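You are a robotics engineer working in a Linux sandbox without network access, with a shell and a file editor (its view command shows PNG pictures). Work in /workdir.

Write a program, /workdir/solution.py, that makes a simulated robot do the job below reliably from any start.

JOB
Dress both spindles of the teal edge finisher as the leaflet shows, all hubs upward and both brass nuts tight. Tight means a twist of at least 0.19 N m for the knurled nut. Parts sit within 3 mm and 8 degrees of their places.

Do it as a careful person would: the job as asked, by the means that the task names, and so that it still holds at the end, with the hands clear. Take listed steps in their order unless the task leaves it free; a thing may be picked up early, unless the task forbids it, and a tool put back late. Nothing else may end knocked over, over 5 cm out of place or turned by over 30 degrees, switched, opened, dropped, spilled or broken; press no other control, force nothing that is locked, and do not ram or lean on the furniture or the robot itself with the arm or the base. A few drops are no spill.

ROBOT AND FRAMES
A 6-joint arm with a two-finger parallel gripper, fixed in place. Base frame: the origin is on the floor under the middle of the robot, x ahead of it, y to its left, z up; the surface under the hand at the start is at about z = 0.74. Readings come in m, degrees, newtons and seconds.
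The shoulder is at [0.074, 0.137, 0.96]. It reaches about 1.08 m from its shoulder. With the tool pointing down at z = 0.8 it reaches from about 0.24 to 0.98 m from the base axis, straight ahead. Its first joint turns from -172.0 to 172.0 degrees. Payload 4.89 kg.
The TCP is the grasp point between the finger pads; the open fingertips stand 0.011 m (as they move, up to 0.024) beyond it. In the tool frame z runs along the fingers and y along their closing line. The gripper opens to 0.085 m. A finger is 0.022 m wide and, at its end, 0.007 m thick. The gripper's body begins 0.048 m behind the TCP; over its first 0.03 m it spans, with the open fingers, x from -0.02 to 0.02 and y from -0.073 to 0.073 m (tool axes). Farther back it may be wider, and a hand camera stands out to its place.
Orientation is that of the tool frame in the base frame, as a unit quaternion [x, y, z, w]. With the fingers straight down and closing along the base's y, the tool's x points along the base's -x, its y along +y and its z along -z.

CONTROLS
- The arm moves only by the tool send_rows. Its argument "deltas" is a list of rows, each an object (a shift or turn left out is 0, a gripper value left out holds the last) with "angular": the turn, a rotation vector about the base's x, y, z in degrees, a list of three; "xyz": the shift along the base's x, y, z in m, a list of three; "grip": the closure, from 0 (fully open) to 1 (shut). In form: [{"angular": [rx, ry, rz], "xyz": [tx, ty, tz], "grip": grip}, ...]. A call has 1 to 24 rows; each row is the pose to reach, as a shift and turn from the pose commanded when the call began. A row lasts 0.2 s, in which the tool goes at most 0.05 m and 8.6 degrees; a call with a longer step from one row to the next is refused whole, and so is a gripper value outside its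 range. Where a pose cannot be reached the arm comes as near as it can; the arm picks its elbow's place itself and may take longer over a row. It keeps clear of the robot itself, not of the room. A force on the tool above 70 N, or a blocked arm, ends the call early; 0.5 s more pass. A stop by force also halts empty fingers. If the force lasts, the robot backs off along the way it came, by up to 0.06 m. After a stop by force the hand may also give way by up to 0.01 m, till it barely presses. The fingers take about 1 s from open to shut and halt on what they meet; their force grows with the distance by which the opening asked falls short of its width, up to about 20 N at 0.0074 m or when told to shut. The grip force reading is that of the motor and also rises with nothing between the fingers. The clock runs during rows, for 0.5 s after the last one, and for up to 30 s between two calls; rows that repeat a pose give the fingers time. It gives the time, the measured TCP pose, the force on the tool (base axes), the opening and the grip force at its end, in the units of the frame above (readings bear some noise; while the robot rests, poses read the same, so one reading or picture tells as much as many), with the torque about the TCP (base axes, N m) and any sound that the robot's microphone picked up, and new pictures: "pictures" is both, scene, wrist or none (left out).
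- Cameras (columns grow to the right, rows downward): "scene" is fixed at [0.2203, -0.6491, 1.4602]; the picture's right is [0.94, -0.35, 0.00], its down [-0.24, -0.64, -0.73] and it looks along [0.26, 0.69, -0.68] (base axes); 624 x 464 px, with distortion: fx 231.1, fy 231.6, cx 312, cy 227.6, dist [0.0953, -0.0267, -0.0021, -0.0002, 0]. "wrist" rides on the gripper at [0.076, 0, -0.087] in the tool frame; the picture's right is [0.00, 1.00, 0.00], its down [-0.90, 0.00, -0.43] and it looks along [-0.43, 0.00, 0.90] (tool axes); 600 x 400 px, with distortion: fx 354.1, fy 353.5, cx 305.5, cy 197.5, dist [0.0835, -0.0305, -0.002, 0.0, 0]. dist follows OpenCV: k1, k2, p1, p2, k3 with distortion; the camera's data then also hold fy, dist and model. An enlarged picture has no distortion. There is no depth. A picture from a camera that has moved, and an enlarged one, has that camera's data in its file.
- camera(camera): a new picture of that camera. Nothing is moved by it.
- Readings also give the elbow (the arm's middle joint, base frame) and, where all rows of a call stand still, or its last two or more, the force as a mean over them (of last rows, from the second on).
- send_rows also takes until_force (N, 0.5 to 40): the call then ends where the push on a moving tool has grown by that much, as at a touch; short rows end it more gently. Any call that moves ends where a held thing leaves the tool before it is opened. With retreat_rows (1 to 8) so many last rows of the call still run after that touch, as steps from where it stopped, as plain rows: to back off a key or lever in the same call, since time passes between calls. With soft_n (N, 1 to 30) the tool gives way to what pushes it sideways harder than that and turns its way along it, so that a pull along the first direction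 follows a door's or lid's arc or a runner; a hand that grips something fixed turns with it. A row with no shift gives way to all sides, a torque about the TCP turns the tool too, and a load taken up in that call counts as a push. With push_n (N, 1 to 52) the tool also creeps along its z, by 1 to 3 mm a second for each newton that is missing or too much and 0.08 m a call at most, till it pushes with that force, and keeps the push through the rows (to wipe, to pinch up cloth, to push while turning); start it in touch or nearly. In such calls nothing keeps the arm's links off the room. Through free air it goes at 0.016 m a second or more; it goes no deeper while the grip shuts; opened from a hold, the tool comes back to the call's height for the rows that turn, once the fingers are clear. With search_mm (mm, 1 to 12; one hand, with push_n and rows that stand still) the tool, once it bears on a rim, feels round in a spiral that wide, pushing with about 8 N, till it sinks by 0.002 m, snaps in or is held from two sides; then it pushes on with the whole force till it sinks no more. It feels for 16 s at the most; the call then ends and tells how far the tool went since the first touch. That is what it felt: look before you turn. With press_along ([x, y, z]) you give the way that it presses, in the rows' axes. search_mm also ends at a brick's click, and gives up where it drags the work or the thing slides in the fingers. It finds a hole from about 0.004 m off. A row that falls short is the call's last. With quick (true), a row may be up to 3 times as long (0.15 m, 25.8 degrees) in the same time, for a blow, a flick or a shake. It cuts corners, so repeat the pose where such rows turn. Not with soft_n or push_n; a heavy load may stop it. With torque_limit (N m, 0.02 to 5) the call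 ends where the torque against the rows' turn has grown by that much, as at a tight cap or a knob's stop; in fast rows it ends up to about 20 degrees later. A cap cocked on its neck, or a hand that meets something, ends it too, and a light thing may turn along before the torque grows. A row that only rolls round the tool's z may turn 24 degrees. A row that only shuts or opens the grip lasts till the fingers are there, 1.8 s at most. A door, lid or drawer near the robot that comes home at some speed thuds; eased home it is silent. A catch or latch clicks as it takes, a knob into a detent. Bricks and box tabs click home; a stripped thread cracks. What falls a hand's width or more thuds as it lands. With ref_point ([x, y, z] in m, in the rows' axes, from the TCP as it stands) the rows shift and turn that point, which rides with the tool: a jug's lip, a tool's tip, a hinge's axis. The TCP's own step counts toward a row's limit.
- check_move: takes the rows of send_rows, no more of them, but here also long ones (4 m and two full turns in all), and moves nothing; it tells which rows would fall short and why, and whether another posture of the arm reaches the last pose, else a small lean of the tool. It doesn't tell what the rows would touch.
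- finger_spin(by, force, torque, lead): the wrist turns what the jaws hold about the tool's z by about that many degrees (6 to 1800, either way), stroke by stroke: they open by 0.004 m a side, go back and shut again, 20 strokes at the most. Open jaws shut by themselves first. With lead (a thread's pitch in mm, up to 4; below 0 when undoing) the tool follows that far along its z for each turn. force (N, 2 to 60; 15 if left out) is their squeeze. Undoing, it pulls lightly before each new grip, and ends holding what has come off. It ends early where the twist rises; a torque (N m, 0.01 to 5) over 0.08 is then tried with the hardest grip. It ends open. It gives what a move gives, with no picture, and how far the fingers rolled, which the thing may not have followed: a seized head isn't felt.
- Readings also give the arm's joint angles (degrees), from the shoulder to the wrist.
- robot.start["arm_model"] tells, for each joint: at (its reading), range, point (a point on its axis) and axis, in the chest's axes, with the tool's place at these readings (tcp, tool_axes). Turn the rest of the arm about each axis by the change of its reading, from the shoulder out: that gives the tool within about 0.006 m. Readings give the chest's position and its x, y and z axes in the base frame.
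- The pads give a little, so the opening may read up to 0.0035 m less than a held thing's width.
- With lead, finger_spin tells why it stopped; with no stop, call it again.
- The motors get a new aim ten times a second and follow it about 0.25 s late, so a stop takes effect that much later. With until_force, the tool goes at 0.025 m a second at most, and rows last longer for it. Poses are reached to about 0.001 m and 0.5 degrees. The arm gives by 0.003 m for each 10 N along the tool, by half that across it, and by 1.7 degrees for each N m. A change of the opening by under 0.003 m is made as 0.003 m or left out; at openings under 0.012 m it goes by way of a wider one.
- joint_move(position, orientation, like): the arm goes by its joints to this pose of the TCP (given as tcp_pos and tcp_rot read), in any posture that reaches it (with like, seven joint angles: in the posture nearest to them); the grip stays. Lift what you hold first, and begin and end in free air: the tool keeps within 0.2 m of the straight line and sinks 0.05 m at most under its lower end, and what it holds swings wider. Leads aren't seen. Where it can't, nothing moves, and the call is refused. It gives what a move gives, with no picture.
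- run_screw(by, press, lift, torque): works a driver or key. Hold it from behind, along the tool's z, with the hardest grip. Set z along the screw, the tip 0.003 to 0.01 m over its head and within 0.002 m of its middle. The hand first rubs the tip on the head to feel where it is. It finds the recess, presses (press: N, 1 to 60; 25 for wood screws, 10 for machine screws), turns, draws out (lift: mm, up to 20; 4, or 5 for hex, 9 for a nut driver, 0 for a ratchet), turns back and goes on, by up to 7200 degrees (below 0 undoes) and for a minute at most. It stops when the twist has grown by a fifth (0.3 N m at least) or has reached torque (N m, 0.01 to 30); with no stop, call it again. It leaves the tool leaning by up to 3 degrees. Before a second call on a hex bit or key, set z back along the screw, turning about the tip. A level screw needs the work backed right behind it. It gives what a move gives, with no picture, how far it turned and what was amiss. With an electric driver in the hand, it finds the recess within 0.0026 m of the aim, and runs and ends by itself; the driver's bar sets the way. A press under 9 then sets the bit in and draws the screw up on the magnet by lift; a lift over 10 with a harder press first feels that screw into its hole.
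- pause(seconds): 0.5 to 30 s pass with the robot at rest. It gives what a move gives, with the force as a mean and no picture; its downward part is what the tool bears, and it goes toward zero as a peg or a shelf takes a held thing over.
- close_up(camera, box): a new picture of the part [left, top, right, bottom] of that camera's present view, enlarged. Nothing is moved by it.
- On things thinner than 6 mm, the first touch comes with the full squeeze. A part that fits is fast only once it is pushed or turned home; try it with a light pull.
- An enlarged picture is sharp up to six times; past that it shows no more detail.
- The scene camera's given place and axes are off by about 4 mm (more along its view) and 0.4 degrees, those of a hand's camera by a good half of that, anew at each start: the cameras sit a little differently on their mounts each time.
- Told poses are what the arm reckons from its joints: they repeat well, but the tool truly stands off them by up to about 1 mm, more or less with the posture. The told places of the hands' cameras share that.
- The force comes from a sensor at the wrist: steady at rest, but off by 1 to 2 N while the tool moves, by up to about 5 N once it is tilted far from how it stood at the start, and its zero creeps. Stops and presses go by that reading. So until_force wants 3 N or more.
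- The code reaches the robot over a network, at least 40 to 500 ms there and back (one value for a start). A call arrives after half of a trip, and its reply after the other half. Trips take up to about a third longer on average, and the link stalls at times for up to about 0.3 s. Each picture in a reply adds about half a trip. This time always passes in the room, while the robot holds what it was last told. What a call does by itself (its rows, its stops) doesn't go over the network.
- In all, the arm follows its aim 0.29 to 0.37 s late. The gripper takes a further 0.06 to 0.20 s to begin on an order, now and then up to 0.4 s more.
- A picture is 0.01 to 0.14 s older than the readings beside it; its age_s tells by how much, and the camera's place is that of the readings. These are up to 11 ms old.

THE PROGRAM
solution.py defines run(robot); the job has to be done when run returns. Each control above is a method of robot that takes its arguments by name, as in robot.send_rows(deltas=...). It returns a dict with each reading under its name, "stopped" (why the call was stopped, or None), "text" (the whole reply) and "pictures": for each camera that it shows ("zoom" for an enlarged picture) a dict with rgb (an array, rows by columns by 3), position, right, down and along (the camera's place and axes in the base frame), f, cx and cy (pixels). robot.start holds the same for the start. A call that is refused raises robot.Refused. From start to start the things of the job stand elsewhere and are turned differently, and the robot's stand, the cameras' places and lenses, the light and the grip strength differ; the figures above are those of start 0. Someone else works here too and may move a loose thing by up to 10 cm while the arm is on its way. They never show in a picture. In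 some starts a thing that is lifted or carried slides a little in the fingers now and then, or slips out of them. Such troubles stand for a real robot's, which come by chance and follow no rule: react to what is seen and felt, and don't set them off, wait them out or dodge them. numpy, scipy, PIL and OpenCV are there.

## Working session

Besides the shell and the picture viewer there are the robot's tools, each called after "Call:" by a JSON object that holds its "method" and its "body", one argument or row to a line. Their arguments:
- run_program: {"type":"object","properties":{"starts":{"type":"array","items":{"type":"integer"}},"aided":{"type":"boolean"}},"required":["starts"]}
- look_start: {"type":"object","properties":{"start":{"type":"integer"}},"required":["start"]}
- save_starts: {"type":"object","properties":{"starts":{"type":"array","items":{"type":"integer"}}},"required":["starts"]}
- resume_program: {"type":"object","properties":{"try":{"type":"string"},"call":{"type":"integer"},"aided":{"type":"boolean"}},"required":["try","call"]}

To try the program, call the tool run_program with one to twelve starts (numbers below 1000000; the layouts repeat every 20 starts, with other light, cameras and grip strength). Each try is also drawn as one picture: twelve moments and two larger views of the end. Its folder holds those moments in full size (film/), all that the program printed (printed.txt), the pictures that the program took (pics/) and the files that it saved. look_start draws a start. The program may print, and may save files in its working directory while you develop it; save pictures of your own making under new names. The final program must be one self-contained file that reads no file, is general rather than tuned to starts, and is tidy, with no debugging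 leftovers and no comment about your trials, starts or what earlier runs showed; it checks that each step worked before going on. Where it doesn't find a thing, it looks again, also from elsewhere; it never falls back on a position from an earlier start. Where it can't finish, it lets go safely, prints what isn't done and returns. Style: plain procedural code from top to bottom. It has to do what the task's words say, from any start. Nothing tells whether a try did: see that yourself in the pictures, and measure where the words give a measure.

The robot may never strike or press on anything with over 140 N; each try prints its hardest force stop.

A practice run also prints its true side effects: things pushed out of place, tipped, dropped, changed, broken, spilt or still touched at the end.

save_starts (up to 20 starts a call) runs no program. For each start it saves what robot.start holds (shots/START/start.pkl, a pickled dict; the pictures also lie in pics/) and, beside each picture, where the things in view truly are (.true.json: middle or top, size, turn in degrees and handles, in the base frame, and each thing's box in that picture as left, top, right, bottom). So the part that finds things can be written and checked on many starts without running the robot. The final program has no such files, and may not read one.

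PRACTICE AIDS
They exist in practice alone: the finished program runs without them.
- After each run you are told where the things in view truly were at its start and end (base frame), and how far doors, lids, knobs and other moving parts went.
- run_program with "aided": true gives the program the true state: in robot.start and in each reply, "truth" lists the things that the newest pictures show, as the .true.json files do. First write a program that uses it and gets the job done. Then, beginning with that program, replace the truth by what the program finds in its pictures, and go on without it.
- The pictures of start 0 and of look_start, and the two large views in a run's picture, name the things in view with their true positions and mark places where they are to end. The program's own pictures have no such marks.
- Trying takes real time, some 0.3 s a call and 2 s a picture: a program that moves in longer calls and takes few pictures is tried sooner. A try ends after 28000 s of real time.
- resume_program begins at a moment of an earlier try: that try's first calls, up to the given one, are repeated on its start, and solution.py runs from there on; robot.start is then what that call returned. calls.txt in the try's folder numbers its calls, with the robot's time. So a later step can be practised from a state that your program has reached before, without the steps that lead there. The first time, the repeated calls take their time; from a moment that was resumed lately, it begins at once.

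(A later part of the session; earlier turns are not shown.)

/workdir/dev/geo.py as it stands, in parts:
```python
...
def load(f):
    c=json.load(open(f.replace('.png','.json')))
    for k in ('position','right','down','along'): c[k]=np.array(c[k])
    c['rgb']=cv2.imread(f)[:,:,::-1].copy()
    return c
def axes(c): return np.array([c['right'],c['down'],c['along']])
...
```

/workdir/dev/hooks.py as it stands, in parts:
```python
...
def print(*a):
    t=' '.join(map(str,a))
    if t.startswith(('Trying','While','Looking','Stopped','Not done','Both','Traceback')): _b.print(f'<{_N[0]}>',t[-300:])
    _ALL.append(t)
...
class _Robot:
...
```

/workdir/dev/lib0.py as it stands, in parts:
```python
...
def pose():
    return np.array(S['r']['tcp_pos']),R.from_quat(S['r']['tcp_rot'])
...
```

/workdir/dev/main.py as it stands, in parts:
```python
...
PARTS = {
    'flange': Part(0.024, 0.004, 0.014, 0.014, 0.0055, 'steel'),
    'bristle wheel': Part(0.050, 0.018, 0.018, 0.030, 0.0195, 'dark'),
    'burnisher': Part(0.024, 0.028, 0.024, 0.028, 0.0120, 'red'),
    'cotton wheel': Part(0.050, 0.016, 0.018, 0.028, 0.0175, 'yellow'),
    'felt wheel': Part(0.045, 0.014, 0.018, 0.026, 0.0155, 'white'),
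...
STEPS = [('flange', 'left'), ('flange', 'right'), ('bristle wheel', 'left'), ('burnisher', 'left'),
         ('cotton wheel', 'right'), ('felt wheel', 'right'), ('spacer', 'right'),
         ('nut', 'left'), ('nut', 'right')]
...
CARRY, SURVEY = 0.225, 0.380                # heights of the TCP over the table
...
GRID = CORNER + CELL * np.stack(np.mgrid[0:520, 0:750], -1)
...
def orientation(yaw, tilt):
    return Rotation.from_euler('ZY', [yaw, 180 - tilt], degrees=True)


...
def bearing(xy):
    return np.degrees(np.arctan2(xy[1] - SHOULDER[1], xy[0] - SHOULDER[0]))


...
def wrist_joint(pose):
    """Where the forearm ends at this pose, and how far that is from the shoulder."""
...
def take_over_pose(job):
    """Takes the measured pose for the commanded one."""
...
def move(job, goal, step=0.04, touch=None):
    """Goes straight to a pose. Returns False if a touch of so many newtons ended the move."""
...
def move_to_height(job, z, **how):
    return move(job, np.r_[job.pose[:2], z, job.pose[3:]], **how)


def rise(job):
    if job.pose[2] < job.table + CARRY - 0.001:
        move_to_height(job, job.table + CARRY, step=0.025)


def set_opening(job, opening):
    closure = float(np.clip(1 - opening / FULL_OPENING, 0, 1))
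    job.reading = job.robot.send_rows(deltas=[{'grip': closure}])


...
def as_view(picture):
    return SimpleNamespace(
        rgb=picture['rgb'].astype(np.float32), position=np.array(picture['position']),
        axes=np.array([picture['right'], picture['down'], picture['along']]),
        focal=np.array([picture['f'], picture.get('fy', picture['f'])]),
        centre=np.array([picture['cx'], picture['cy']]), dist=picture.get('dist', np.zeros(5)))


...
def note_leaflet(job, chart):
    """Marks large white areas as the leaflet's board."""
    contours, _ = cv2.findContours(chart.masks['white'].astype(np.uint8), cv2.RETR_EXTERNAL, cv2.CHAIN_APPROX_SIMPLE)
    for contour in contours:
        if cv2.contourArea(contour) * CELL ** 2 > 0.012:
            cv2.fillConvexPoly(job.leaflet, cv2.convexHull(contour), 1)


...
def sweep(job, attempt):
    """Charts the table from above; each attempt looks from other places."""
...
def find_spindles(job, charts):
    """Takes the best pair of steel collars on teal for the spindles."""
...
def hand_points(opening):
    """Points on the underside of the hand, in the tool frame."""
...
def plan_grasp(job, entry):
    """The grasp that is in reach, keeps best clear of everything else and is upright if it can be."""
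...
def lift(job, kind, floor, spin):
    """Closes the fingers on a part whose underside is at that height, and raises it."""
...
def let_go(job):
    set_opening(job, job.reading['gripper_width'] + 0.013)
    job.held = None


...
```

```bash
cd /workdir; cat dev/t9.py; cat dev/t1.py; cat dev/exp5.py; ls runs | tail -30; ls shots
```

```text
import sys,glob,pickle,time; sys.path.insert(0,'dev')
import main
from main import *
from t1 import pic
NAME={'steel flange':'flange','grooved burnisher':'burnisher','knurled nut':'nut'}
def layout(d):
    T=pickle.load(open(d+'/truth.pkl','rb'))
    job=SimpleNamespace(table=0.74,leaflet=np.zeros(GRID.shape[:2],np.uint8),loose=[],dressed={'left':[],'right':[]},camera_error=np.zeros(6),to_do=list(STEPS))
    charts=[]
    for f in sorted(glob.glob(d+'/pics/*wrist.png'))[1:]:
        main.wide_view=lambda job:as_view(pic(f)); charts.append(colour_chart(job)); note_leaflet(job,charts[-1])
    find_spindles(job,charts)
    for t in T:
        k=NAME.get(t['name'],t['name'])
        if k in PARTS: job.loose.append(SimpleNamespace(kind=k,xy=np.array(t['centre'][:2]),floor=0.74,score=1,misses=0,tried=[]))
    return job
if __name__=='__main__':
    try: J=pickle.load(open('dev/layouts.pkl','rb'))
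    except Exception:
        J={int(d[-3:])%20:layout(d) for d in sorted(glob.glob('runs/01[12]_start1*'))}; pickle.dump(J,open('dev/layouts.pkl','wb'))
    real=min
    for n,job in J.items():
        out=[]; t=time.time()
        for kind,side in STEPS:
            res=[]
            for e in [e for e in job.loose if e.kind==kind]:
                def spy(*a,**k):
                    r=real(*a,**k)
                    if isinstance(r,tuple): res.append((r[0],r[1],e))
                    return r
                main.min=spy; plan_grasp(job,e); e.tried.clear()
            c,p,e=real(res,key=lambda r:r[0])
            if c>30: out.append(f'{kind.split()[0]}:{c:.0f}(turn {p[3]-bearing(e.xy):.0f},tilt {p[4]:.0f})')
            job.loose=[o for o in job.loose if o is not e]; job.dressed[side].append(kind)
        print(n,job.spindles['left'].round(2),*out,f'{time.time()-t:.1f}s')
import sys,glob,json,time,pickle; sys.path.insert(0,'dev')
from main import *
def pic(f):
    c=json.load(open(f.replace('.png','.json'))); c['rgb']=cv2.imread(f)[:,:,::-1].copy(); return c
if __name__=='__main__':
    np.set_printoptions(precision=4,suppress=True,linewidth=150)
    for n,kind,xy in [('003','flange',[0.669,0.329]),('008','bristle wheel',[0.793,0.29]),('013','burnisher',[0.508,0.22]),('018','cotton wheel',[0.509,-0.079]),('023','felt wheel',[0.64,-0.257]),('027','spacer',[0.839,-0.142]),('032','nut',[0.57,0.051])]:
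        v=as_view(pic(f'runs/005_start0/pics/{n}_zoom.png')); t=time.time()
        f,m=search_outline(v,bore(kind),np.r_[xy,0.74+PARTS[kind].height,0,0,0],0.009)
        print(kind,f,round(m,2),*fit_outline(v,bore(kind),f),fit_outline(v,bore(kind),f,0.004,8)[0],round(time.time()-t,2))
    for n,kind,k in [('011','flange',0),('031','flange',1),('051','bristle wheel',0),('071','burnisher',0),('089','cotton wheel',1),('109','felt wheel',1),('127','spacer',1)]:
        v=as_view(pic(f'runs/008_start0/pics/{n}_zoom.png')); p=PARTS[kind]
        top=np.r_[[[0.7173,0.1252],[0.7174,-0.0247]][k],0.95-finger_reach(2*p.hub)-p.grip+p.height]
        f,m=search_outline(v,bore(kind),np.r_[top,0,0,0],0.008)
        print(kind,f,round(m,2),*fit_outline(v,bore(kind),f),*fit_outline(v,bore(kind),f,0.004,8))
    for k,f in enumerate(sorted(glob.glob('runs/007_start0/pics/*zoom.png'))[:10]):
        v=as_view(pic(f)); t=time.time()
        f,m=search_outline(v,circle(COLLAR_RADIUS),np.r_[[[0.716,0.126,0.7925],[0.716,-0.0245,0.7925]][k//5],0,0,0],0.012)
        print(f,round(m,2),*fit_outline(v,circle(COLLAR_RADIUS),f,0.005),round(time.time()-t,2))
    for pose in ([0.95,0,0.77,0,0],[0.97,0,0.77,0,0],[0.93,0,0.965,0,0],[0.96,-0.49,0.78,-28,30],[0.96,-0.49,0.78,-28,25]): print(wrist_joint(np.array(pose)))

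def _exp(robot):
    job = SimpleNamespace(robot=robot, reading=robot.start, table=0.74, camera_error=np.zeros(6), held=None,
                          leaflet=np.zeros(GRID.shape[:2], np.uint8), loose=[], to_do=list(STEPS),
                          dressed={'left': [], 'right': []})
    take_over_pose(job)
    job.camera = as_view(robot.start['pictures']['wrist'])
    job.camera.position = job.rotation.inv().apply(job.camera.position - job.pose[:3])
    job.camera.axes = job.rotation.inv().apply(job.camera.axes)
    get_bearings(job)
    for side in ('right','left'):
        sp=job.spindles[side]; b=bearing(sp)
        move(job,[*sp,job.table+0.2,b,0])
        for turn in (-100,0,100):
            move(job,[*sp,job.table+TIP[side]+0.013,b+turn,0])
            close_view(job,np.r_[sp,job.table+TIP[side]],0.012); print('VIEW tip',side,turn,_N[0])
        for turn in (100,0,-100):
            move(job,[*sp-0.02*direction(b+turn),job.table+TIP[side]-0.03,b+turn,0],step=0.01,touch=8)
            close_view(job,np.r_[sp,job.table+COLLAR_LEVEL],0.032); print('VIEW low',side,turn,_N[0])
        move_to_height(job,job.table+0.2,step=0.02)
    rise(job)
    done=0
    for kind in ('bristle wheel','cotton wheel','burnisher','felt wheel','flange','spacer','nut'):
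        e=max((e for e in job.loose if e.kind==kind),key=lambda e:e.score)
        H=height_map(job,leave_out=e.xy); z=job.table+PARTS[kind].height+0.015
        if H[distance_from(e.xy)<0.075].max()>z-0.016 or H[distance_from(e.xy)<0.115].max()>z+0.04 or not in_reach([*e.xy,job.table+CARRY,bearing(e.xy)+90,0]) or not in_reach([*e.xy,job.table+CARRY,bearing(e.xy),0]): continue
        e,face=find_part(job,kind); print('VIEW hover',kind.split()[0],0,_N[0],*face)
        b=bearing(face)
        for turn in (0,90,-90):
            move(job,[*face[:2],z,b+turn,0],step=0.02)
            close_view(job,face[:3],0.016); print('VIEW near',kind.split()[0],turn,_N[0],*face)
        rise(job); done+=1
        if done==3: break
def run(robot):
    try: _exp(_Robot(robot))
    except Exception: print(_tb.format_exc())
012_start119
013_start200
013_start201
013_start207
013_start208
014_start200
014_start202
014_start203
014_start204
014_start205
014_start207
015_start200
015_start202
015_start203
015_start204
015_start205
015_start206
015_start207
015_start209
016_start205
017_start200
017_start202
017_start203
017_start204
017_start206
017_start207
017_start209
017_start210
017_start211
017_start212
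0
1
10
11
12
13
14
15
16
17
18
19
2
3
4
5
6
7
8
9
```

Call:
{"method": "look_start", "body": {
  "start": 7
}}

```text
t: 0.0
tcp_pos: [0.3475, -0.2652, 1.0642]
tcp_rot: [0.001, 1.0, 0.0, 0.001]
contact_force: [0.0, 0.0, 0.0]
wrist_torque: [0.0, 0.0, 0.0]
gripper_width: 0.0851
grasp_force: 0.0
joint angles: [-62.8, -16.4, 0.0, 115.4, 99.0, 89.9, -62.7]
elbow: [0.011, 0.1099, 1.3679]
chest position: [0.0001, -0.0, 0.96]
chest axes: [[1.0, -0.0004, 0.0], [0.0004, 1.0, 0.0], [0.0, 0.0, 1.0]]
pictures: runs/018_start7/pics/000_scene.png, runs/018_start7/pics/000_wrist.png
```

Call:
{"method": "look_start", "body": {
  "start": 19
}}

```text
t: 0.0
tcp_pos: [0.5468, -0.3128, 1.0672]
tcp_rot: [0.0, 1.0, 0.0, 0.0]
contact_force: [0.0, 0.0, 0.0]
wrist_torque: [0.0, 0.0, 0.0]
gripper_width: 0.0851
grasp_force: 0.0
joint angles: [-46.1, 10.4, 0.0, 89.6, 100.0, 90.0, -46.2]
elbow: [0.118, -0.0508, 1.378]
chest position: [0.0, 0.0, 0.96]
chest axes: [[1.0, 0.0, 0.0], [0.0, 1.0, 0.0], [0.0, 0.0, 1.0]]
pictures: runs/019_start19/pics/000_scene.png, runs/019_start19/pics/000_wrist.png
```

View /workdir/runs/018_start7/pics/000_scene.png

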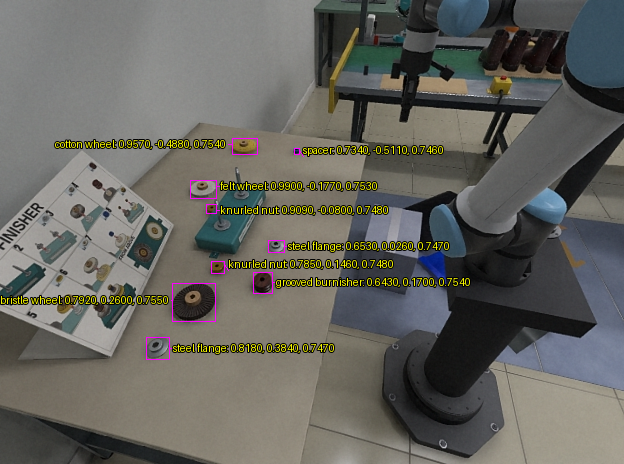

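View /workdir/runs/019_start19/pics/000_scene.png

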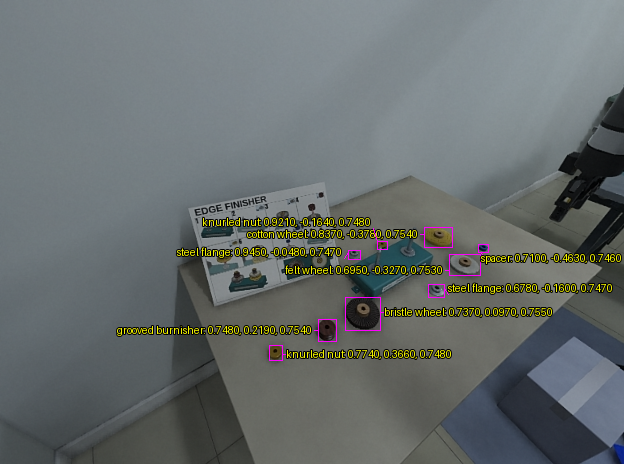

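```bash
cd /workdir; python3 dev/t9.py; python3 - <<'E'
import pickle,sys; sys.path.insert(0,'dev')
import numpy as np
J=pickle.load(open('dev/layouts.pkl','rb'))
for n in (7,19,16):
    j=J[n]; print(n,j.spindles,j.facing)
    for e in j.loose: print('  ',e.kind,e.xy)
E
```

```text
0 [0.72 0.13] 1.5s
1 [ 0.62 -0.07] cotton:120(turn -5,tilt 20) 1.4s
2 [0.72 0.08] 1.4s
3 [0.77 0.02] 1.4s
4 [0.72 0.07] cotton:110(turn -5,tilt 10) 1.4s
5 [0.77 0.08] 1.4s
6 [ 0.76 -0.07] flange:120(turn -5,tilt 20) 1.4s
7 [0.82 0.02] cotton:134(turn 5,tilt 33) felt:122(turn 15,tilt 20) nut:3385(turn 0,tilt 0) 1.3s
8 [ 0.82 -0.03] flange:134(turn -5,tilt 33) cotton:120(turn -5,tilt 20) 1.3s
9 [ 0.72 -0.08] felt:120(turn -5,tilt 20) 1.4s
10 [0.72 0.07] 1.5s
11 [ 0.82 -0.02] flange:110(turn -5,tilt 10) cotton:120(turn -5,tilt 20) nut:122(turn 15,tilt 20) nut:126(turn -155,tilt -10) 1.3s
12 [0.77 0.07] cotton:110(turn -5,tilt 10) 1.5s
13 [0.71 0.08] 1.5s
14 [0.76 0.03] felt:110(turn -5,tilt 10) 1.4s
15 [0.77 0.07] 1.5s
16 [0.76 0.03] spacer:94(turn 95,tilt 0) 1.4s
17 [0.77 0.07] cotton:120(turn -5,tilt 20) 1.3s
18 [0.66 0.08] 1.4s
19 [ 0.82 -0.03] flange:112(turn 15,tilt 10) nut:3496(turn -5,tilt 10) 1.3s
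7 {'left': array([0.81792297, 0.02464921]), 'right': array([ 0.81610073, -0.12295165])} -0.707319368544279
   flange [0.818 0.384]
   bristle wheel [0.792 0.26 ]
   burnisher [0.643 0.17 ]
   flange [0.653 0.026]
   cotton wheel [ 0.957 -0.488]
   felt wheel [ 0.99  -0.177]
   spacer [ 0.734 -0.511]
   nut [0.785 0.146]
   nut [ 0.909 -0.08 ]
19 {'left': array([ 0.8189435 , -0.02643532]), 'right': array([ 0.8189435 , -0.17768763])} 0.0
   flange [ 0.945 -0.049]
   bristle wheel [0.737 0.096]
   burnisher [0.748 0.218]
   flange [ 0.678 -0.16 ]
   cotton wheel [ 0.837 -0.379]
   felt wheel [ 0.695 -0.328]
   spacer [ 0.71  -0.464]
   nut [0.774 0.365]
   nut [ 0.921 -0.165]
16 {'left': array([0.76316362, 0.02651328]), 'right': array([ 0.76316362, -0.12290289])} 0.0
   flange [ 0.64  -0.011]
   bristle wheel [0.75  0.203]
   burnisher [0.687 0.316]
   flange [ 0.677 -0.467]
   cotton wheel [ 0.554 -0.14 ]
   felt wheel [ 0.916 -0.176]
   spacer [ 0.746 -0.231]
   nut [ 0.929 -0.009]
   nut [ 0.671 -0.386]
```

```bash
cd /workdir; cat > dev/expbase.py <<'E'

def _job(robot):
    job = SimpleNamespace(robot=robot, reading=robot.start, table=0.74, camera_error=np.zeros(6), held=None,
                          leaflet=np.zeros(GRID.shape[:2], np.uint8), loose=[], to_do=list(STEPS),
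                          dressed={'left': [], 'right': []})
    take_over_pose(job)
    job.camera = as_view(robot.start['pictures']['wrist'])
    job.camera.position = job.rotation.inv().apply(job.camera.position - job.pose[:3])
    job.camera.axes = job.rotation.inv().apply(job.camera.axes)
    return job
def run(robot):
    try: _exp(_Robot(robot))
    except Exception: print(_tb.format_exc())
    open('log.txt','w').write('\n'.join(_ALL))
E
cat > dev/exp6.py <<'E'

def _exp(robot):
    job=_job(robot)
    spot=np.array([0.52,-0.1]); yaw=bearing(spot)+90
    set_opening(job,0.034)
    move(job,[*spot,0.95,yaw,0])
    for tilt in (0,40,45,50,55,60,-50,-60,-65,-70,-75,-80):
        move(job,[*spot,0.84,yaw,tilt])
        move_to_height(job,0.74+0.065,step=0.01)
        move_to_height(job,0.75,step=0.002,touch=4)
        r=job.reading; P=hand_points(0.034); low=-(orientation(yaw,tilt).apply(P))[:,2]
        _b.print(tilt,'z',round(r['tcp_pos'][2]-0.74,4),'model',round(low.max(),4),P[low.argmax()].round(3),r['contact_force'],r['wrist_torque'],r['joint angles'])
        if tilt in (60,-80): job.robot.close_up(camera='scene',box=[150,120,450,345])
        move_to_height(job,0.84,step=0.02)
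E
cat dev/main.py dev/hooks.py dev/expbase.py dev/exp6.py > solution.py
python3 - <<'E'
import pickle,sys; sys.path.insert(0,'dev')
import numpy as np
J=pickle.load(open('dev/layouts.pkl','rb'))
for n,j in J.items(): print(n,j.spindles['left'].round(2),min(e.xy[0] for e in j.loose), round(min(np.linalg.norm(e.xy-[0.52,-0.1]) for e in j.loose),2))
E
```

```text
0 [0.72 0.13] 0.508 0.02
1 [ 0.62 -0.07] 0.362 0.14
2 [0.72 0.08] 0.517 0.07
3 [0.77 0.02] 0.538 0.09
4 [0.72 0.07] 0.508 0.04
5 [0.77 0.08] 0.564 0.07
6 [ 0.76 -0.07] 0.53 0.12
7 [0.82 0.02] 0.643 0.18
8 [ 0.82 -0.03] 0.569 0.15
9 [ 0.72 -0.08] 0.52 0.07
10 [0.72 0.07] 0.531 0.08
11 [ 0.82 -0.02] 0.57 0.05
12 [0.77 0.07] 0.568 0.12
13 [0.71 0.08] 0.544 0.06
14 [0.76 0.03] 0.547 0.04
15 [0.77 0.07] 0.502 0.02
16 [0.76 0.03] 0.554 0.05
17 [0.77 0.07] 0.551 0.04
18 [0.66 0.08] 0.493 0.05
19 [ 0.82 -0.03] 0.678 0.17
```

```bash
cd /workdir; sed -i 's/spot=np.array(\[0.52,-0.1\]); yaw=bearing(spot)+90/spot=np.array([0.63,-0.33]); yaw=80/' dev/exp6.py; cat dev/main.py dev/hooks.py dev/expbase.py dev/exp6.py > solution.py
```

```text
(no output)
```

Call:
{"method": "run_program", "body": {
  "starts": [7],
  "aided": true
}}

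```text
start 7: the program ran to its end; ended at 111 s after 42 calls; force stops 0; side effects: none; picture: runs/020_start7/film.png
truly, at the start (base frame, m): steel flange middle [0.818, 0.384, 0.747], turned 138.0 degrees; bristle wheel middle [0.792, 0.26, 0.755], turned -33.0 degrees; grooved burnisher middle [0.643, 0.17, 0.754], turned 122.0 degrees; steel flange middle [0.653, 0.026, 0.747], turned 125.0 degrees; cotton wheel middle [0.957, -0.488, 0.754], turned 90.0 degrees; felt wheel middle [0.99, -0.177, 0.753], turned 34.0 degrees; spacer middle [0.734, -0.511, 0.746], turned 66.0 degrees; knurled nut middle [0.785, 0.146, 0.748], turned 171.0 degrees; knurled nut middle [0.909, -0.08, 0.748], turned -82.0 degrees
truly, at the end (base frame, m): steel flange middle [0.818, 0.384, 0.747], turned 138.0 degrees; bristle wheel middle [0.792, 0.26, 0.755], turned -33.0 degrees; grooved burnisher middle [0.643, 0.17, 0.754], turned 122.0 degrees; steel flange middle [0.653, 0.026, 0.747], turned 125.0 degrees; cotton wheel middle [0.957, -0.488, 0.754], turned 90.0 degrees; felt wheel middle [0.99, -0.177, 0.753], turned 34.0 degrees; spacer middle [0.734, -0.511, 0.746], turned 66.0 degrees; knurled nut middle [0.785, 0.146, 0.748], turned 171.0 degrees; knurled nut middle [0.909, -0.08, 0.748], turned -82.0 degrees
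0 z 0.0237 model 0.0236 [ 0.011 -0.017  0.024] [-0.4, 0.9, 0.5] [-0.12, -0.06, 0.03] [-41.9, 39.8, 0.0, 96.0, 135.8, 89.9, -121.9]
40 z 0.0253 model 0.0252 [0.011 0.017 0.024] [-0.5, 1.1, 1.2] [-0.15, -0.05, -0.05] [-52.3, 48.6, 0.0, 79.3, 98.4, 61.6, -140.0]
45 z 0.025 model 0.0245 [ 0.011 -0.017  0.024] [-0.6, 1.0, 0.2] [-0.02, -0.05, -0.04] [-53.2, 50.6, 0.0, 76.6, 92.7, 59.0, -143.1]
50 z 0.0242 model 0.0291 [ 0.095 -0.018 -0.068] [-0.8, 1.1, 1.5] [-0.15, -0.04, -0.09] [-54.0, 52.8, 0.0, 73.7, 87.0, 56.5, -146.5]
55 z 0.0233 model 0.0388 [ 0.095 -0.018 -0.068] [-0.6, 1.3, 0.3] [-0.09, -0.04, -0.08] [-54.7, 55.2, 0.0, 70.5, 80.7, 54.6, -149.8]
60 z 0.033 model 0.0483 [ 0.095 -0.018 -0.068] [-1.7, 1.4, 1.3] [-0.18, -0.08, -0.21] [-55.3, 56.9, 0.0, 67.1, 73.5, 52.7, -153.3]
-50 z 0.0234 model 0.0236 [-0.011  0.017  0.024] [0.1, -0.2, 1.4] [0.05, -0.04, 0.0] [-26.2, 50.1, 0.0, 101.8, 170.2, 137.4, -114.2]
-60 z 0.0211 model 0.0213 [-0.011 -0.017  0.024] [0.4, 0.3, 1.7] [0.02, -0.04, -0.06] [-24.0, 55.6, 0.0, 100.0, 178.1, 147.4, -116.3]
-65 z 0.0198 model 0.0256 [-0.06  -0.018 -0.068] [0.1, 0.1, 1.8] [0.07, -0.06, -0.03] [-23.1, 58.9, 0.0, 98.5, 183.3, 152.1, -118.8]
<42>    return move(job, np.r_[job.pose[:2], z, job.pose[3:]], **how)
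  File "solution.py", line 140, in move
    raise Setback(stopped or 'the arm fell short of a pose')
<run_path>.Setback: stopped in row 19: the arm was blocked (forearm on something outside); the commanded pose is now the measured one
```

```bash
cd /workdir; python3 - <<'E'
import pickle,sys,glob; sys.path.insert(0,'dev')
from main import *
for n in range(20):
    s=pickle.load(open(f'shots/{n}/start.pkl','rb')); c=as_view(s['pictures']['wrist']); R=Rotation.from_quat(s['tcp_rot'])
    print(n,R.inv().apply(c.position-s['tcp_pos']).round(4),R.inv().apply(c.axes[2]).round(2),c.focal.round(),c.rgb.shape, np.round(s['chest position'],3) if 'chest position' in s else '')
E
ls runs/020_start7/pics
```

```text
0 [ 0.0756 -0.0007 -0.0868] [-0.43  0.    0.9 ] [354. 354.] (400, 600, 3) [-0.   -0.    0.96]
1 [ 0.0757  0.0005 -0.0867] [-0.43 -0.    0.9 ] [354. 354.] (400, 600, 3) [-0.   -0.    0.96]
2 [ 0.0761 -0.0003 -0.0869] [-0.43  0.    0.9 ] [354. 354.] (400, 600, 3) [0.   0.   0.96]
3 [ 0.076  -0.0002 -0.087 ] [-0.43  0.    0.9 ] [354. 354.] (400, 600, 3) [0.   0.   0.96]
4 [ 0.0756 -0.0001 -0.087 ] [-0.43  0.    0.9 ] [354. 354.] (400, 600, 3) [-0.    0.    0.96]
5 [ 0.0755  0.0005 -0.0868] [-0.43  0.    0.9 ] [354. 354.] (400, 600, 3) [0.   0.   0.96]
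6 [ 0.0761  0.0002 -0.0869] [-0.43  0.    0.9 ] [354. 354.] (400, 600, 3) [-0.   -0.    0.96]
7 [ 0.0762 -0.0002 -0.0871] [-0.43  0.    0.9 ] [354. 354.] (400, 600, 3) [ 0.   -0.    0.96]
8 [ 0.0764 -0.0002 -0.0866] [-0.43 -0.    0.9 ] [354. 354.] (400, 600, 3) [ 0.   -0.    0.96]
9 [ 0.0756 -0.0005 -0.0865] [-0.43  0.    0.9 ] [354. 354.] (400, 600, 3) [-0.    0.    0.96]
10 [ 0.0749  0.0003 -0.0872] [-0.43 -0.    0.9 ] [354. 354.] (400, 600, 3) [-0.    0.    0.96]
11 [ 0.0754  0.0002 -0.087 ] [-0.43 -0.    0.9 ] [354. 354.] (400, 600, 3) [ 0.   -0.    0.96]
12 [ 0.0751  0.0003 -0.0869] [-0.43 -0.    0.9 ] [354. 354.] (400, 600, 3) [-0.   -0.    0.96]
13 [ 0.0756  0.0007 -0.0867] [-0.43  0.    0.9 ] [354. 354.] (400, 600, 3) [-0.   -0.    0.96]
14 [ 0.0763 -0.0001 -0.0869] [-0.43  0.    0.9 ] [354. 354.] (400, 600, 3) [-0.    0.    0.96]
15 [ 0.0762  0.0004 -0.0867] [-0.43 -0.    0.9 ] [354. 354.] (400, 600, 3) [ 0.   -0.    0.96]
16 [ 0.0763 -0.0003 -0.0871] [-0.43  0.    0.9 ] [354. 354.] (400, 600, 3) [-0.    0.    0.96]
17 [ 0.0761  0.0004 -0.0869] [-0.43  0.    0.9 ] [354. 354.] (400, 600, 3) [-0.   -0.    0.96]
18 [ 0.0754  0.0001 -0.0869] [-0.43  0.    0.9 ] [354. 354.] (400, 600, 3) [-0.    0.    0.96]
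19 [ 0.0752 -0.0004 -0.0869] [-0.43  0.    0.9 ] [354. 354.] (400, 600, 3) [0.   0.   0.96]
000_scene.json
000_scene.png
000_wrist.json
000_wrist.png
034_zoom.json
034_zoom.png
```

View /workdir/runs/020_start7/film.png

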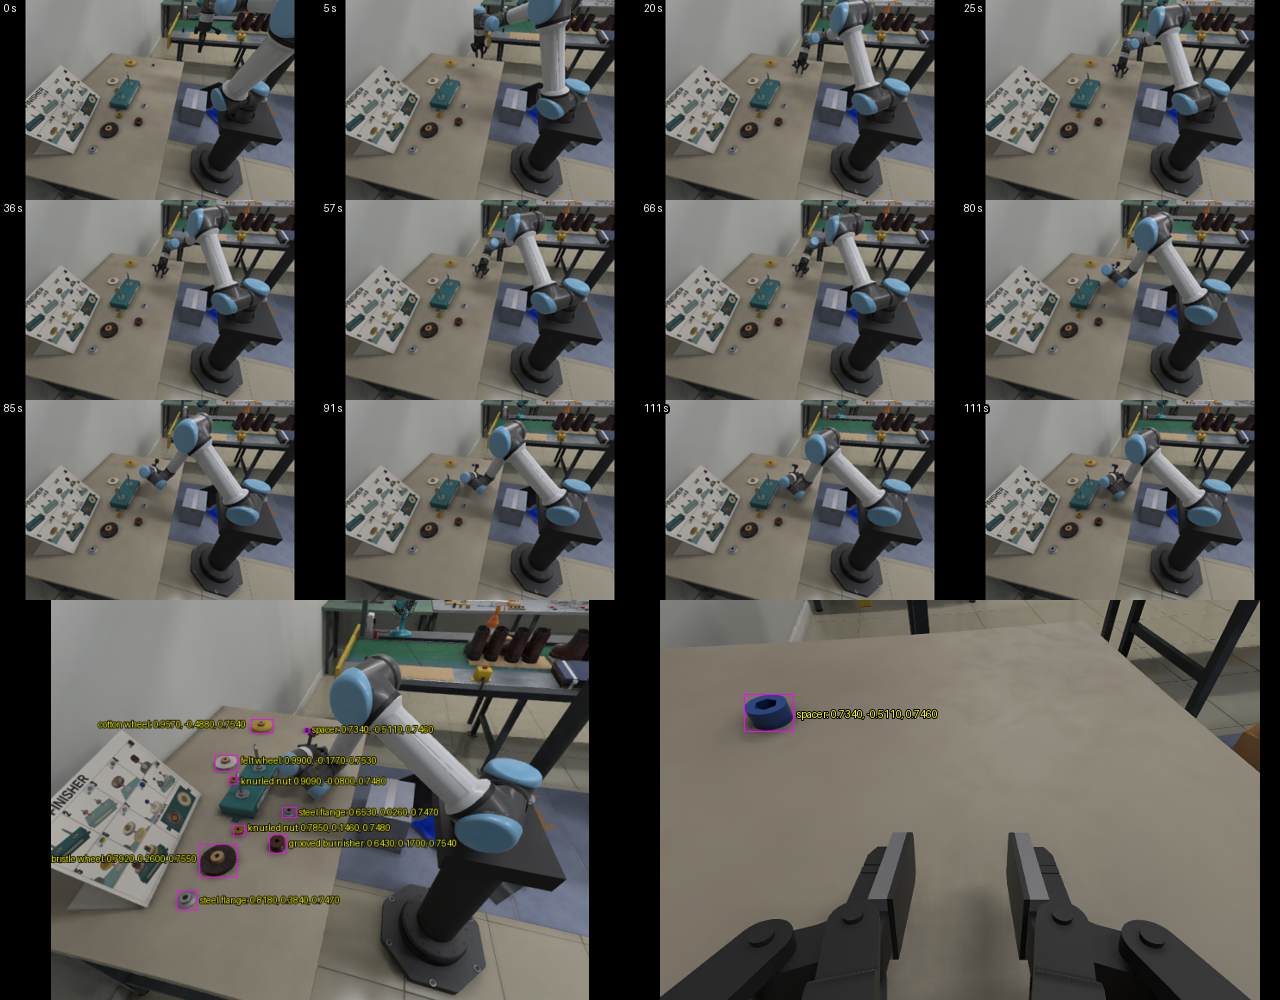

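```bash
cd /workdir; python3 - <<'E'
import pickle,sys,glob,json; sys.path.insert(0,'dev')
from main import *
for z in (0.76,0.77,0.78):
    print(wrist_joint(np.array([0.63,-0.33,z,80,-70]))[0], wrist_joint(np.array([0.63,-0.33,z,80,-65]))[0], wrist_joint(np.array([0.63,-0.33,z,80,60]))[0])
print(open(glob.glob('shots/0/pics/*scene.true.json')[0]).read()[:900])
E
tail -3 runs/020_start7/calls.txt; grep -h "left the\|leaves\|slip" runs/017_*/log.txt | cut -c1-260 | head -30
```

```text
[ 0.58835955 -0.0737365   0.79404545] [ 0.58422152 -0.07932906  0.82026949] [ 0.55708965 -0.48460368  0.95835772]
[ 0.58835955 -0.0737365   0.80404545] [ 0.58422152 -0.07932906  0.83026949] [ 0.55708965 -0.48460368  0.96835772]
[ 0.58835955 -0.0737365   0.81404545] [ 0.58422152 -0.07932906  0.84026949] [ 0.55708965 -0.48460368  0.97835772]
{"time_s": 0.0, "things": [{"name": "steel flange", "centre": [0.669, 0.329, 0.747], "size": [0.048, 0.048, 0.014], "yaw": 99.0, "tilt": 0, "foot_top_z": [0.74, 0.754], "box": [322, 189, 331, 195]}, {"name": "bristle wheel", "centre": [0.793, 0.29, 0.755], "size": [0.1, 0.1, 0.03], "yaw": 97.0, "tilt": 0, "foot_top_z": [0.74, 0.77], "box": [341, 184, 359, 197]}, {"name": "grooved burnisher", "centre": [0.508, 0.22, 0.754], "size": [0.048, 0.048, 0.028], "yaw": -126.0, "tilt": 0, "foot_top_z": [0.74, 0.768], "box": [301, 203, 310, 213]}, {"name": "steel flange", "centre": [0.862, 0.05, 0.747], "size": [0.048, 0.048, 0.014], "yaw": 63.0, "tilt": 0, "foot_top_z": [0.74, 0.754], "box": [381, 211, 391, 218]}, {"name": "cotton wheel", "centre": [0.509, -0.079, 0.754], "size": [0.1, 0.1, 0.028], "yaw": 144.0, "tilt": 0, "foot_top_z": [0.74, 0.768], "box": [317, 242, 342, 262]}, {"name": "felt w
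40 104.9 s send_rows
41 106.8 s send_rows
42 111.3 s send_rows
  [54] t=108.7 p=[0.5389, -0.311, 0.8578] F=[0.9, 0.3, -0.4] T=[-0.05, 0.13, -0.01] w=0.0 g=27.4 stopped in row 4: the held thing left the tool; the commanded pose is now the measured one 
Trying again: stopped in row 4: the held thing left the tool; the commanded pose is now the measured one
  [75] t=145.5 p=[0.5675, -0.054, 0.9638] F=[0.4, -0.5, -0.4] T=[0.06, 0.07, 0.07] w=0.0 g=15.5 stopped in row 12: the held thing left the tool; the commanded pose is now the measured one 
Trying again: stopped in row 12: the held thing left the tool; the commanded pose is now the measured one
  [77] t=168.8 p=[0.8178, -0.1252, 0.9645] F=[0.5, 0.4, 0.2] T=[-0.05, 0.1, 0.0] w=0.0 g=11.7 stopped in row 14: the held thing left the tool; the commanded pose is now the measured one 
Trying again: stopped in row 14: the held thing left the tool; the commanded pose is now the measured one
  [136] t=290.6 p=[0.9525, -0.4833, 0.9106] F=[0.4, -1.0, -0.5] T=[0.08, 0.03, 0.05] w=0.0 g=19.1 stopped in row 6: the held thing left the tool; the commanded pose is now the measured one 
Trying again: stopped in row 6: the held thing left the tool; the commanded pose is now the measured one
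  [55] t=118.9 p=[0.5844, -0.0806, 0.9642] F=[-0.2, -0.4, -1.4] T=[0.06, -0.02, -0.01] w=0.0 g=12.8 stopped in row 9: the held thing left the tool; the commanded pose is now the measured one 
Trying again: stopped in row 9: the held thing left the tool; the commanded pose is now the measured one
  [114] t=231.7 p=[0.5809, -0.4391, 0.8702] F=[0.2, 0.0, -0.8] T=[0.0, 0.03, 0.02] w=0.0 g=28.1 stopped in row 5: the held thing left the tool; the commanded pose is now the measured one 
Trying again: stopped in row 5: the held thing left the tool; the commanded pose is now the measured one
  [174] t=346.2 p=[0.5882, 0.1046, 0.8819] F=[0.0, -0.4, -0.5] T=[0.05, -0.01, -0.02] w=0.0 g=23.1 stopped in row 5: the held thing left the tool; the commanded pose is now the measured one 
Trying again: stopped in row 5: the held thing left the tool; the commanded pose is now the measured one
  [256] t=499.6 p=[0.5856, -0.2104, 0.8867] F=[0.2, -0.2, -0.2] T=[0.03, 0.01, -0.02] w=0.0 g=17.9 stopped in row 5: the held thing left the tool; the commanded pose is now the measured one 
Trying again: stopped in row 5: the held thing left the tool; the commanded pose is now the measured one
  [332] t=649.6 p=[0.7001, -0.3453, 0.9646] F=[0.0, -0.3, -0.3] T=[0.05, -0.01, -0.02] w=0.0 g=33.0 stopped in row 5: the held thing left the tool; the commanded pose is now the measured one 
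Trying again: stopped in row 5: the held thing left the tool; the commanded pose is now the measured one
  [115] t=257.6 p=[0.7675, 0.2466, 0.9641] F=[-0.4, -0.2, -0.3] T=[0.03, -0.05, -0.02] w=0.0191 g=1.1 stopped in row 9: the held thing left the tool; the commanded pose is now the measured one 
Trying again: stopped in row 9: the held thing left the tool; the commanded pose is now the measured one
  [275] t=596.0 p=[0.7183, -0.1838, 0.9052] F=[-0.2, -0.8, -2.1] T=[0.07, -0.11, 0.01] w=0.0 g=25.7 stopped in row 6: the held thing left the tool; the commanded pose is now the measured one 
Trying again: stopped in row 6: the held thing left the tool; the commanded pose is now the measured one
  [523] t=1074.3 p=[0.6073, -0.0239, 0.9184] F=[-0.3, 0.0, -0.9] T=[0.01, 0.0, 0.0] w=0.0 g=19.6 stopped in row 7: the held thing left the tool; the commanded pose is now the measured one 
Trying again: stopped in row 7: the held thing left the tool; the commanded pose is now the measured one
```

```bash
cd /workdir; cat > dev/exp7.py <<'E'

NAME={'steel flange':'flange','grooved burnisher':'burnisher','knurled nut':'nut'}
def _things(job):
    move(job,[0.35,0.0,job.table+0.35,0,0])
    T=job.robot.camera(camera='scene')['truth']
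    return [t for t in T if NAME.get(t['name'],t['name']) in PARTS]
def _exp(robot):
    job=_job(robot)
    charts=sweep(job,0)
    for c in charts: note_leaflet(job,c)
    find_spindles(job,charts)
    rng=np.random.default_rng(1); T=None; slips=0; picks=0
    for n in range(45):
        if T is None:
            T=_things(job)
            job.loose=[SimpleNamespace(kind=NAME.get(t['name'],t['name']),xy=np.array(t['centre'][:2]),floor=t['foot_top_z'][0],score=1,misses=0,tried=[],tilt=t['tilt']) for t in T]
        ok=[e for e in job.loose if e.tilt<3 and abs(e.floor-0.74)<0.003]
        e=ok[n%len(ok)]; e.tried=[]; phase='pick'
        try:
            pose=plan_grasp(job,e)
            move(job,np.r_[pose[:2],job.table+CARRY,pose[3:]]); set_opening(job,2*PARTS[e.kind].hub+0.012)
            move(job,pose+[0,0,0.04,0,0],step=0.03); move(job,pose,step=0.005,touch=5)
            L=job.loose; phase='lift'; picks+=1
            try: lift(job,e.kind,e.floor,0)
            finally: job.loose=L
            if pose[4]==0:
                phase='carry'; sp=job.spindles[['left','right'][n%2]]
                move(job,[*sp,job.table+CARRY,bearing(sp),0]); phase='over'
                move(job,job.pose+[0.001,0,0,3,0])
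            phase='back'
            move(job,np.r_[pose[:2],job.table+CARRY,pose[3:]]); phase='down'
            move(job,pose+[0,0,0.02,0,0],step=0.03); move(job,pose+[0,0,-0.003,0,0],step=0.003,touch=4)
            let_go(job); rise(job)
        except Setback as s:
            p=job.pose.copy(); job.robot.pause(seconds=2.0); let_go(job); rise(job)
            old=T; T=_things(job); slips+=1
            new=[t for t in T if NAME.get(t['name'],t['name'])==e.kind and not any(o.kind==e.kind and o is not e and np.linalg.norm(o.xy-t['centre'][:2])<0.008 for o in job.loose)]
            _b.print(n,e.kind,phase,str(s)[:45],'tilt',pose[4],'at',p[:3].round(2),'->',[(t['centre'],t['tilt']) for t in new])
            T=None
    _b.print('picks',picks,'slips',slips,job.spindles)
E
cat dev/main.py dev/hooks.py dev/expbase.py dev/exp7.py > solution.py
```

```text
(no output)
```

Call:
{"method": "run_program", "body": {
  "starts": [209,211,206],
  "aided": true
}}

```text
start 209: the program ran to its end; ended at 1295 s after 600 calls; force stops 0; side effects: none; picture: runs/021_start209/film.png
truly, at the start (base frame, m): steel flange middle [0.586, -0.079, 0.747], turned 6.0 degrees; bristle wheel middle [0.589, 0.106, 0.755], turned 162.0 degrees; grooved burnisher middle [0.71, 0.09, 0.754], turned -39.0 degrees; steel flange middle [0.582, -0.438, 0.747], turned -97.0 degrees; cotton wheel middle [0.587, -0.209, 0.754], turned -9.0 degrees; felt wheel middle [0.779, -0.594, 0.753], turned 110.0 degrees; spacer middle [0.52, -0.355, 0.746], turned -162.0 degrees; knurled nut middle [0.719, 0.178, 0.748], turned 51.0 degrees; knurled nut middle [0.8, -0.327, 0.748], turned -83.0 degrees
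truly, at the end (base frame, m): steel flange middle [0.487, -0.069, 0.747], turned -15.0 degrees; bristle wheel middle [0.599, 0.095, 0.755], turned 161.0 degrees; grooved burnisher middle [0.717, -0.169, 0.804], turned -63.0 degrees; steel flange middle [0.661, -0.378, 0.747], turned 19.0 degrees; cotton wheel middle [0.589, -0.204, 0.754], turned -12.0 degrees; felt wheel middle [0.785, -0.587, 0.753], turned 114.0 degrees; spacer middle [0.623, -0.285, 0.746], turned -110.0 degrees; knurled nut middle [0.735, 0.176, 0.748], turned 53.0 degrees; knurled nut middle [0.822, -0.375, 0.748], turned 116.0 degrees
10 bristle wheel lift stopped in row 9: the held thing left the too tilt 0.0 at [0.59 0.1  0.97] -> [([0.598, 0.093, 0.755], 0)]
11 burnisher back stopped in row 4: the held thing left the too tilt 0.0 at [ 0.71 -0.08  0.97] -> [([0.717, -0.169, 0.804], 0)]
12 felt wheel lift stopped in row 9: the held thing left the too tilt 20.0 at [ 0.78 -0.59  0.96] -> [([0.781, -0.592, 0.753], 0)]
16 flange carry stopped in row 4: the held thing left the too tilt 0.0 at [ 0.7  -0.08  0.96] -> [([0.485, -0.07, 0.747], 0)]
18 flange lift stopped in row 6: the held thing left the too tilt 0.0 at [ 0.58 -0.44  0.9 ] -> [([0.584, -0.434, 0.747], 0)]
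22 nut lift stopped in row 6: the held thing left the too tilt 0.0 at [0.72 0.18 0.91] -> [([0.735, 0.175, 0.748], 0)]
23 nut lift stopped in row 9: the held thing left the too tilt 0.0 at [ 0.8  -0.33  0.96] -> [([0.822, -0.375, 0.748], 180)]
30 flange carry stopped in row 5: the held thing left the too tilt 0.0 at [ 0.65 -0.27  0.97] -> [([0.625, -0.33, 0.747], 0)]
31 cotton wheel down stopped in row 7: the held thing left the too tilt 0.0 at [ 0.59 -0.21  0.8 ] -> [([0.588, -0.205, 0.754], 0)]
33 spacer carry stopped in row 6: the held thing left the too tilt 0.0 at [ 0.7  -0.24  0.97] -> [([0.622, -0.285, 0.746], 0)]
44 flange down stopped in row 4: the held thing left the too tilt 0.0 at [ 0.63 -0.33  0.86] -> [([0.661, -0.378, 0.747], 0)]
picks 45 slips 11 {'left': array([ 0.71681221, -0.07659481]), 'right': array([ 0.71498376, -0.22652802])}

start 211: the program ran to its end; ended at 1318 s after 587 calls; force stops 0; side effects: none; picture: runs/021_start211/film.png
truly, at the start (base frame, m): steel flange middle [0.882, 0.302, 0.747], turned 141.0 degrees; bristle wheel middle [0.767, 0.247, 0.755], turned -107.0 degrees; grooved burnisher middle [0.57, -0.091, 0.754], turned 62.0 degrees; steel flange middle [0.704, -0.084, 0.747], turned 10.0 degrees; cotton wheel middle [0.922, -0.381, 0.754], turned -79.0 degrees; felt wheel middle [0.677, -0.346, 0.753], turned 47.0 degrees; spacer middle [0.647, -0.545, 0.746], turned -179.0 degrees; knurled nut middle [0.948, -0.103, 0.748], turned 6.0 degrees; knurled nut middle [0.72, -0.185, 0.748], turned -101.0 degrees
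truly, at the end (base frame, m): steel flange middle [0.882, 0.312, 0.747], turned 143.0 degrees; bristle wheel middle [0.769, 0.197, 0.755], turned -114.0 degrees; grooved burnisher middle [0.569, -0.091, 0.754], turned 59.0 degrees; steel flange middle [0.775, -0.152, 0.797], turned 18.0 degrees; cotton wheel middle [0.925, -0.38, 0.754], turned -78.0 degrees; felt wheel middle [0.678, -0.347, 0.753], turned 54.0 degrees; spacer middle [0.648, -0.545, 0.746], turned 178.0 degrees; knurled nut middle [0.94, -0.053, 0.748], turned 61.0 degrees; knurled nut middle [0.715, -0.162, 0.748], turned -95.0 degrees
3 flange lift stopped in row 5: the held thing left the too tilt 0.0 at [ 0.7  -0.08  0.87] -> [([0.881, 0.312, 0.747], 0), ([0.703, -0.09, 0.747], 0)]
8 nut lift stopped in row 5: the held thing left the too tilt 0.0 at [ 0.72 -0.19  0.87] -> [([0.716, -0.162, 0.748], 0)]
10 bristle wheel back stopped in row 8: the held thing left the too tilt 0.0 at [0.77 0.25 0.96] -> [([0.769, 0.198, 0.755], 0)]
23 felt wheel lift stopped in row 5: the held thing left the too tilt 0.0 at [ 0.68 -0.35  0.87] -> [([0.678, -0.346, 0.753], 0)]
34 nut lift stopped in row 5: the held thing left the too tilt 10.0 at [ 0.95 -0.1   0.88] -> [([0.94, -0.053, 0.748], 180)]
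37 felt wheel down stopped in row 4: the held thing left the too tilt 0.0 at [ 0.68 -0.35  0.86] -> [([0.678, -0.347, 0.753], 0)]
43 flange carry stopped in row 5: the held thing left the too tilt 0.0 at [ 0.82 -0.18  0.96] -> [([0.775, -0.152, 0.797], 0)]
picks 45 slips 7 {'left': array([ 0.8149091, -0.0270961]), 'right': array([ 0.8149091 , -0.17564393])}

start 206: the program ran to its end; ended at 1227 s after 602 calls; force stops 0; side effects: none; picture: runs/021_start206/film.png
truly, at the start (base frame, m): steel flange middle [0.643, -0.081, 0.747], turned -24.0 degrees; bristle wheel middle [0.865, 0.101, 0.755], turned 28.0 degrees; grooved burnisher middle [0.702, 0.121, 0.754], turned 145.0 degrees; steel flange middle [0.983, -0.216, 0.747], turned 140.0 degrees; cotton wheel middle [0.705, -0.518, 0.754], turned 160.0 degrees; felt wheel middle [0.637, -0.367, 0.753], turned 71.0 degrees; spacer middle [0.594, -0.211, 0.746], turned 38.0 degrees; knurled nut middle [0.833, 0.263, 0.748], turned -146.0 degrees; knurled nut middle [0.53, -0.388, 0.748], turned -62.0 degrees
truly, at the end (base frame, m): steel flange middle [0.647, 0.004, 0.747], turned -37.0 degrees; bristle wheel middle [0.867, 0.104, 0.755], turned 30.0 degrees; grooved burnisher middle [0.703, 0.121, 0.754], turned 142.0 degrees; steel flange middle [0.987, -0.215, 0.747], turned 139.0 degrees; cotton wheel middle [0.735, -0.376, 0.754], turned 180.0 degrees; felt wheel middle [0.637, -0.365, 0.753], turned 66.0 degrees; spacer middle [0.597, -0.209, 0.746], turned 47.0 degrees; knurled nut middle [0.833, 0.264, 0.748], turned -146.0 degrees; knurled nut middle [0.534, -0.384, 0.748], turned -62.0 degrees
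0 flange lift the fingers did not close on the flange tilt 0.0 at [ 0.64 -0.08  0.77] -> [([0.65, 0.005, 0.747], 0)]
9 flange lift stopped in row 4: the held thing left the too tilt 0.0 at [0.65 0.01 0.86] -> [([0.65, 0.003, 0.747], 0)]
18 flange lift stopped in row 8: the held thing left the too tilt 0.0 at [0.65 0.   0.96] -> [([0.646, 0.003, 0.747], 0)]
28 bristle wheel lift stopped in row 9: the held thing left the too tilt 0.0 at [0.87 0.1  0.97] -> [([0.866, 0.104, 0.755], 0)]
30 flange down stopped in row 7: the held thing left the too tilt 20.0 at [ 0.98 -0.21  0.79] -> [([0.987, -0.214, 0.747], 0)]
31 cotton wheel back stopped in row 6: the held thing left the too tilt 0.0 at [ 0.73 -0.42  0.96] -> [([0.734, -0.376, 0.754], 0)]
39 flange lift stopped in row 9: the held thing left the too tilt 20.0 at [ 0.99 -0.21  0.96] -> [([0.987, -0.215, 0.747], 0)]
picks 45 slips 7 {'left': array([ 0.76622286, -0.07943429]), 'right': array([ 0.76622286, -0.22754857])}
```

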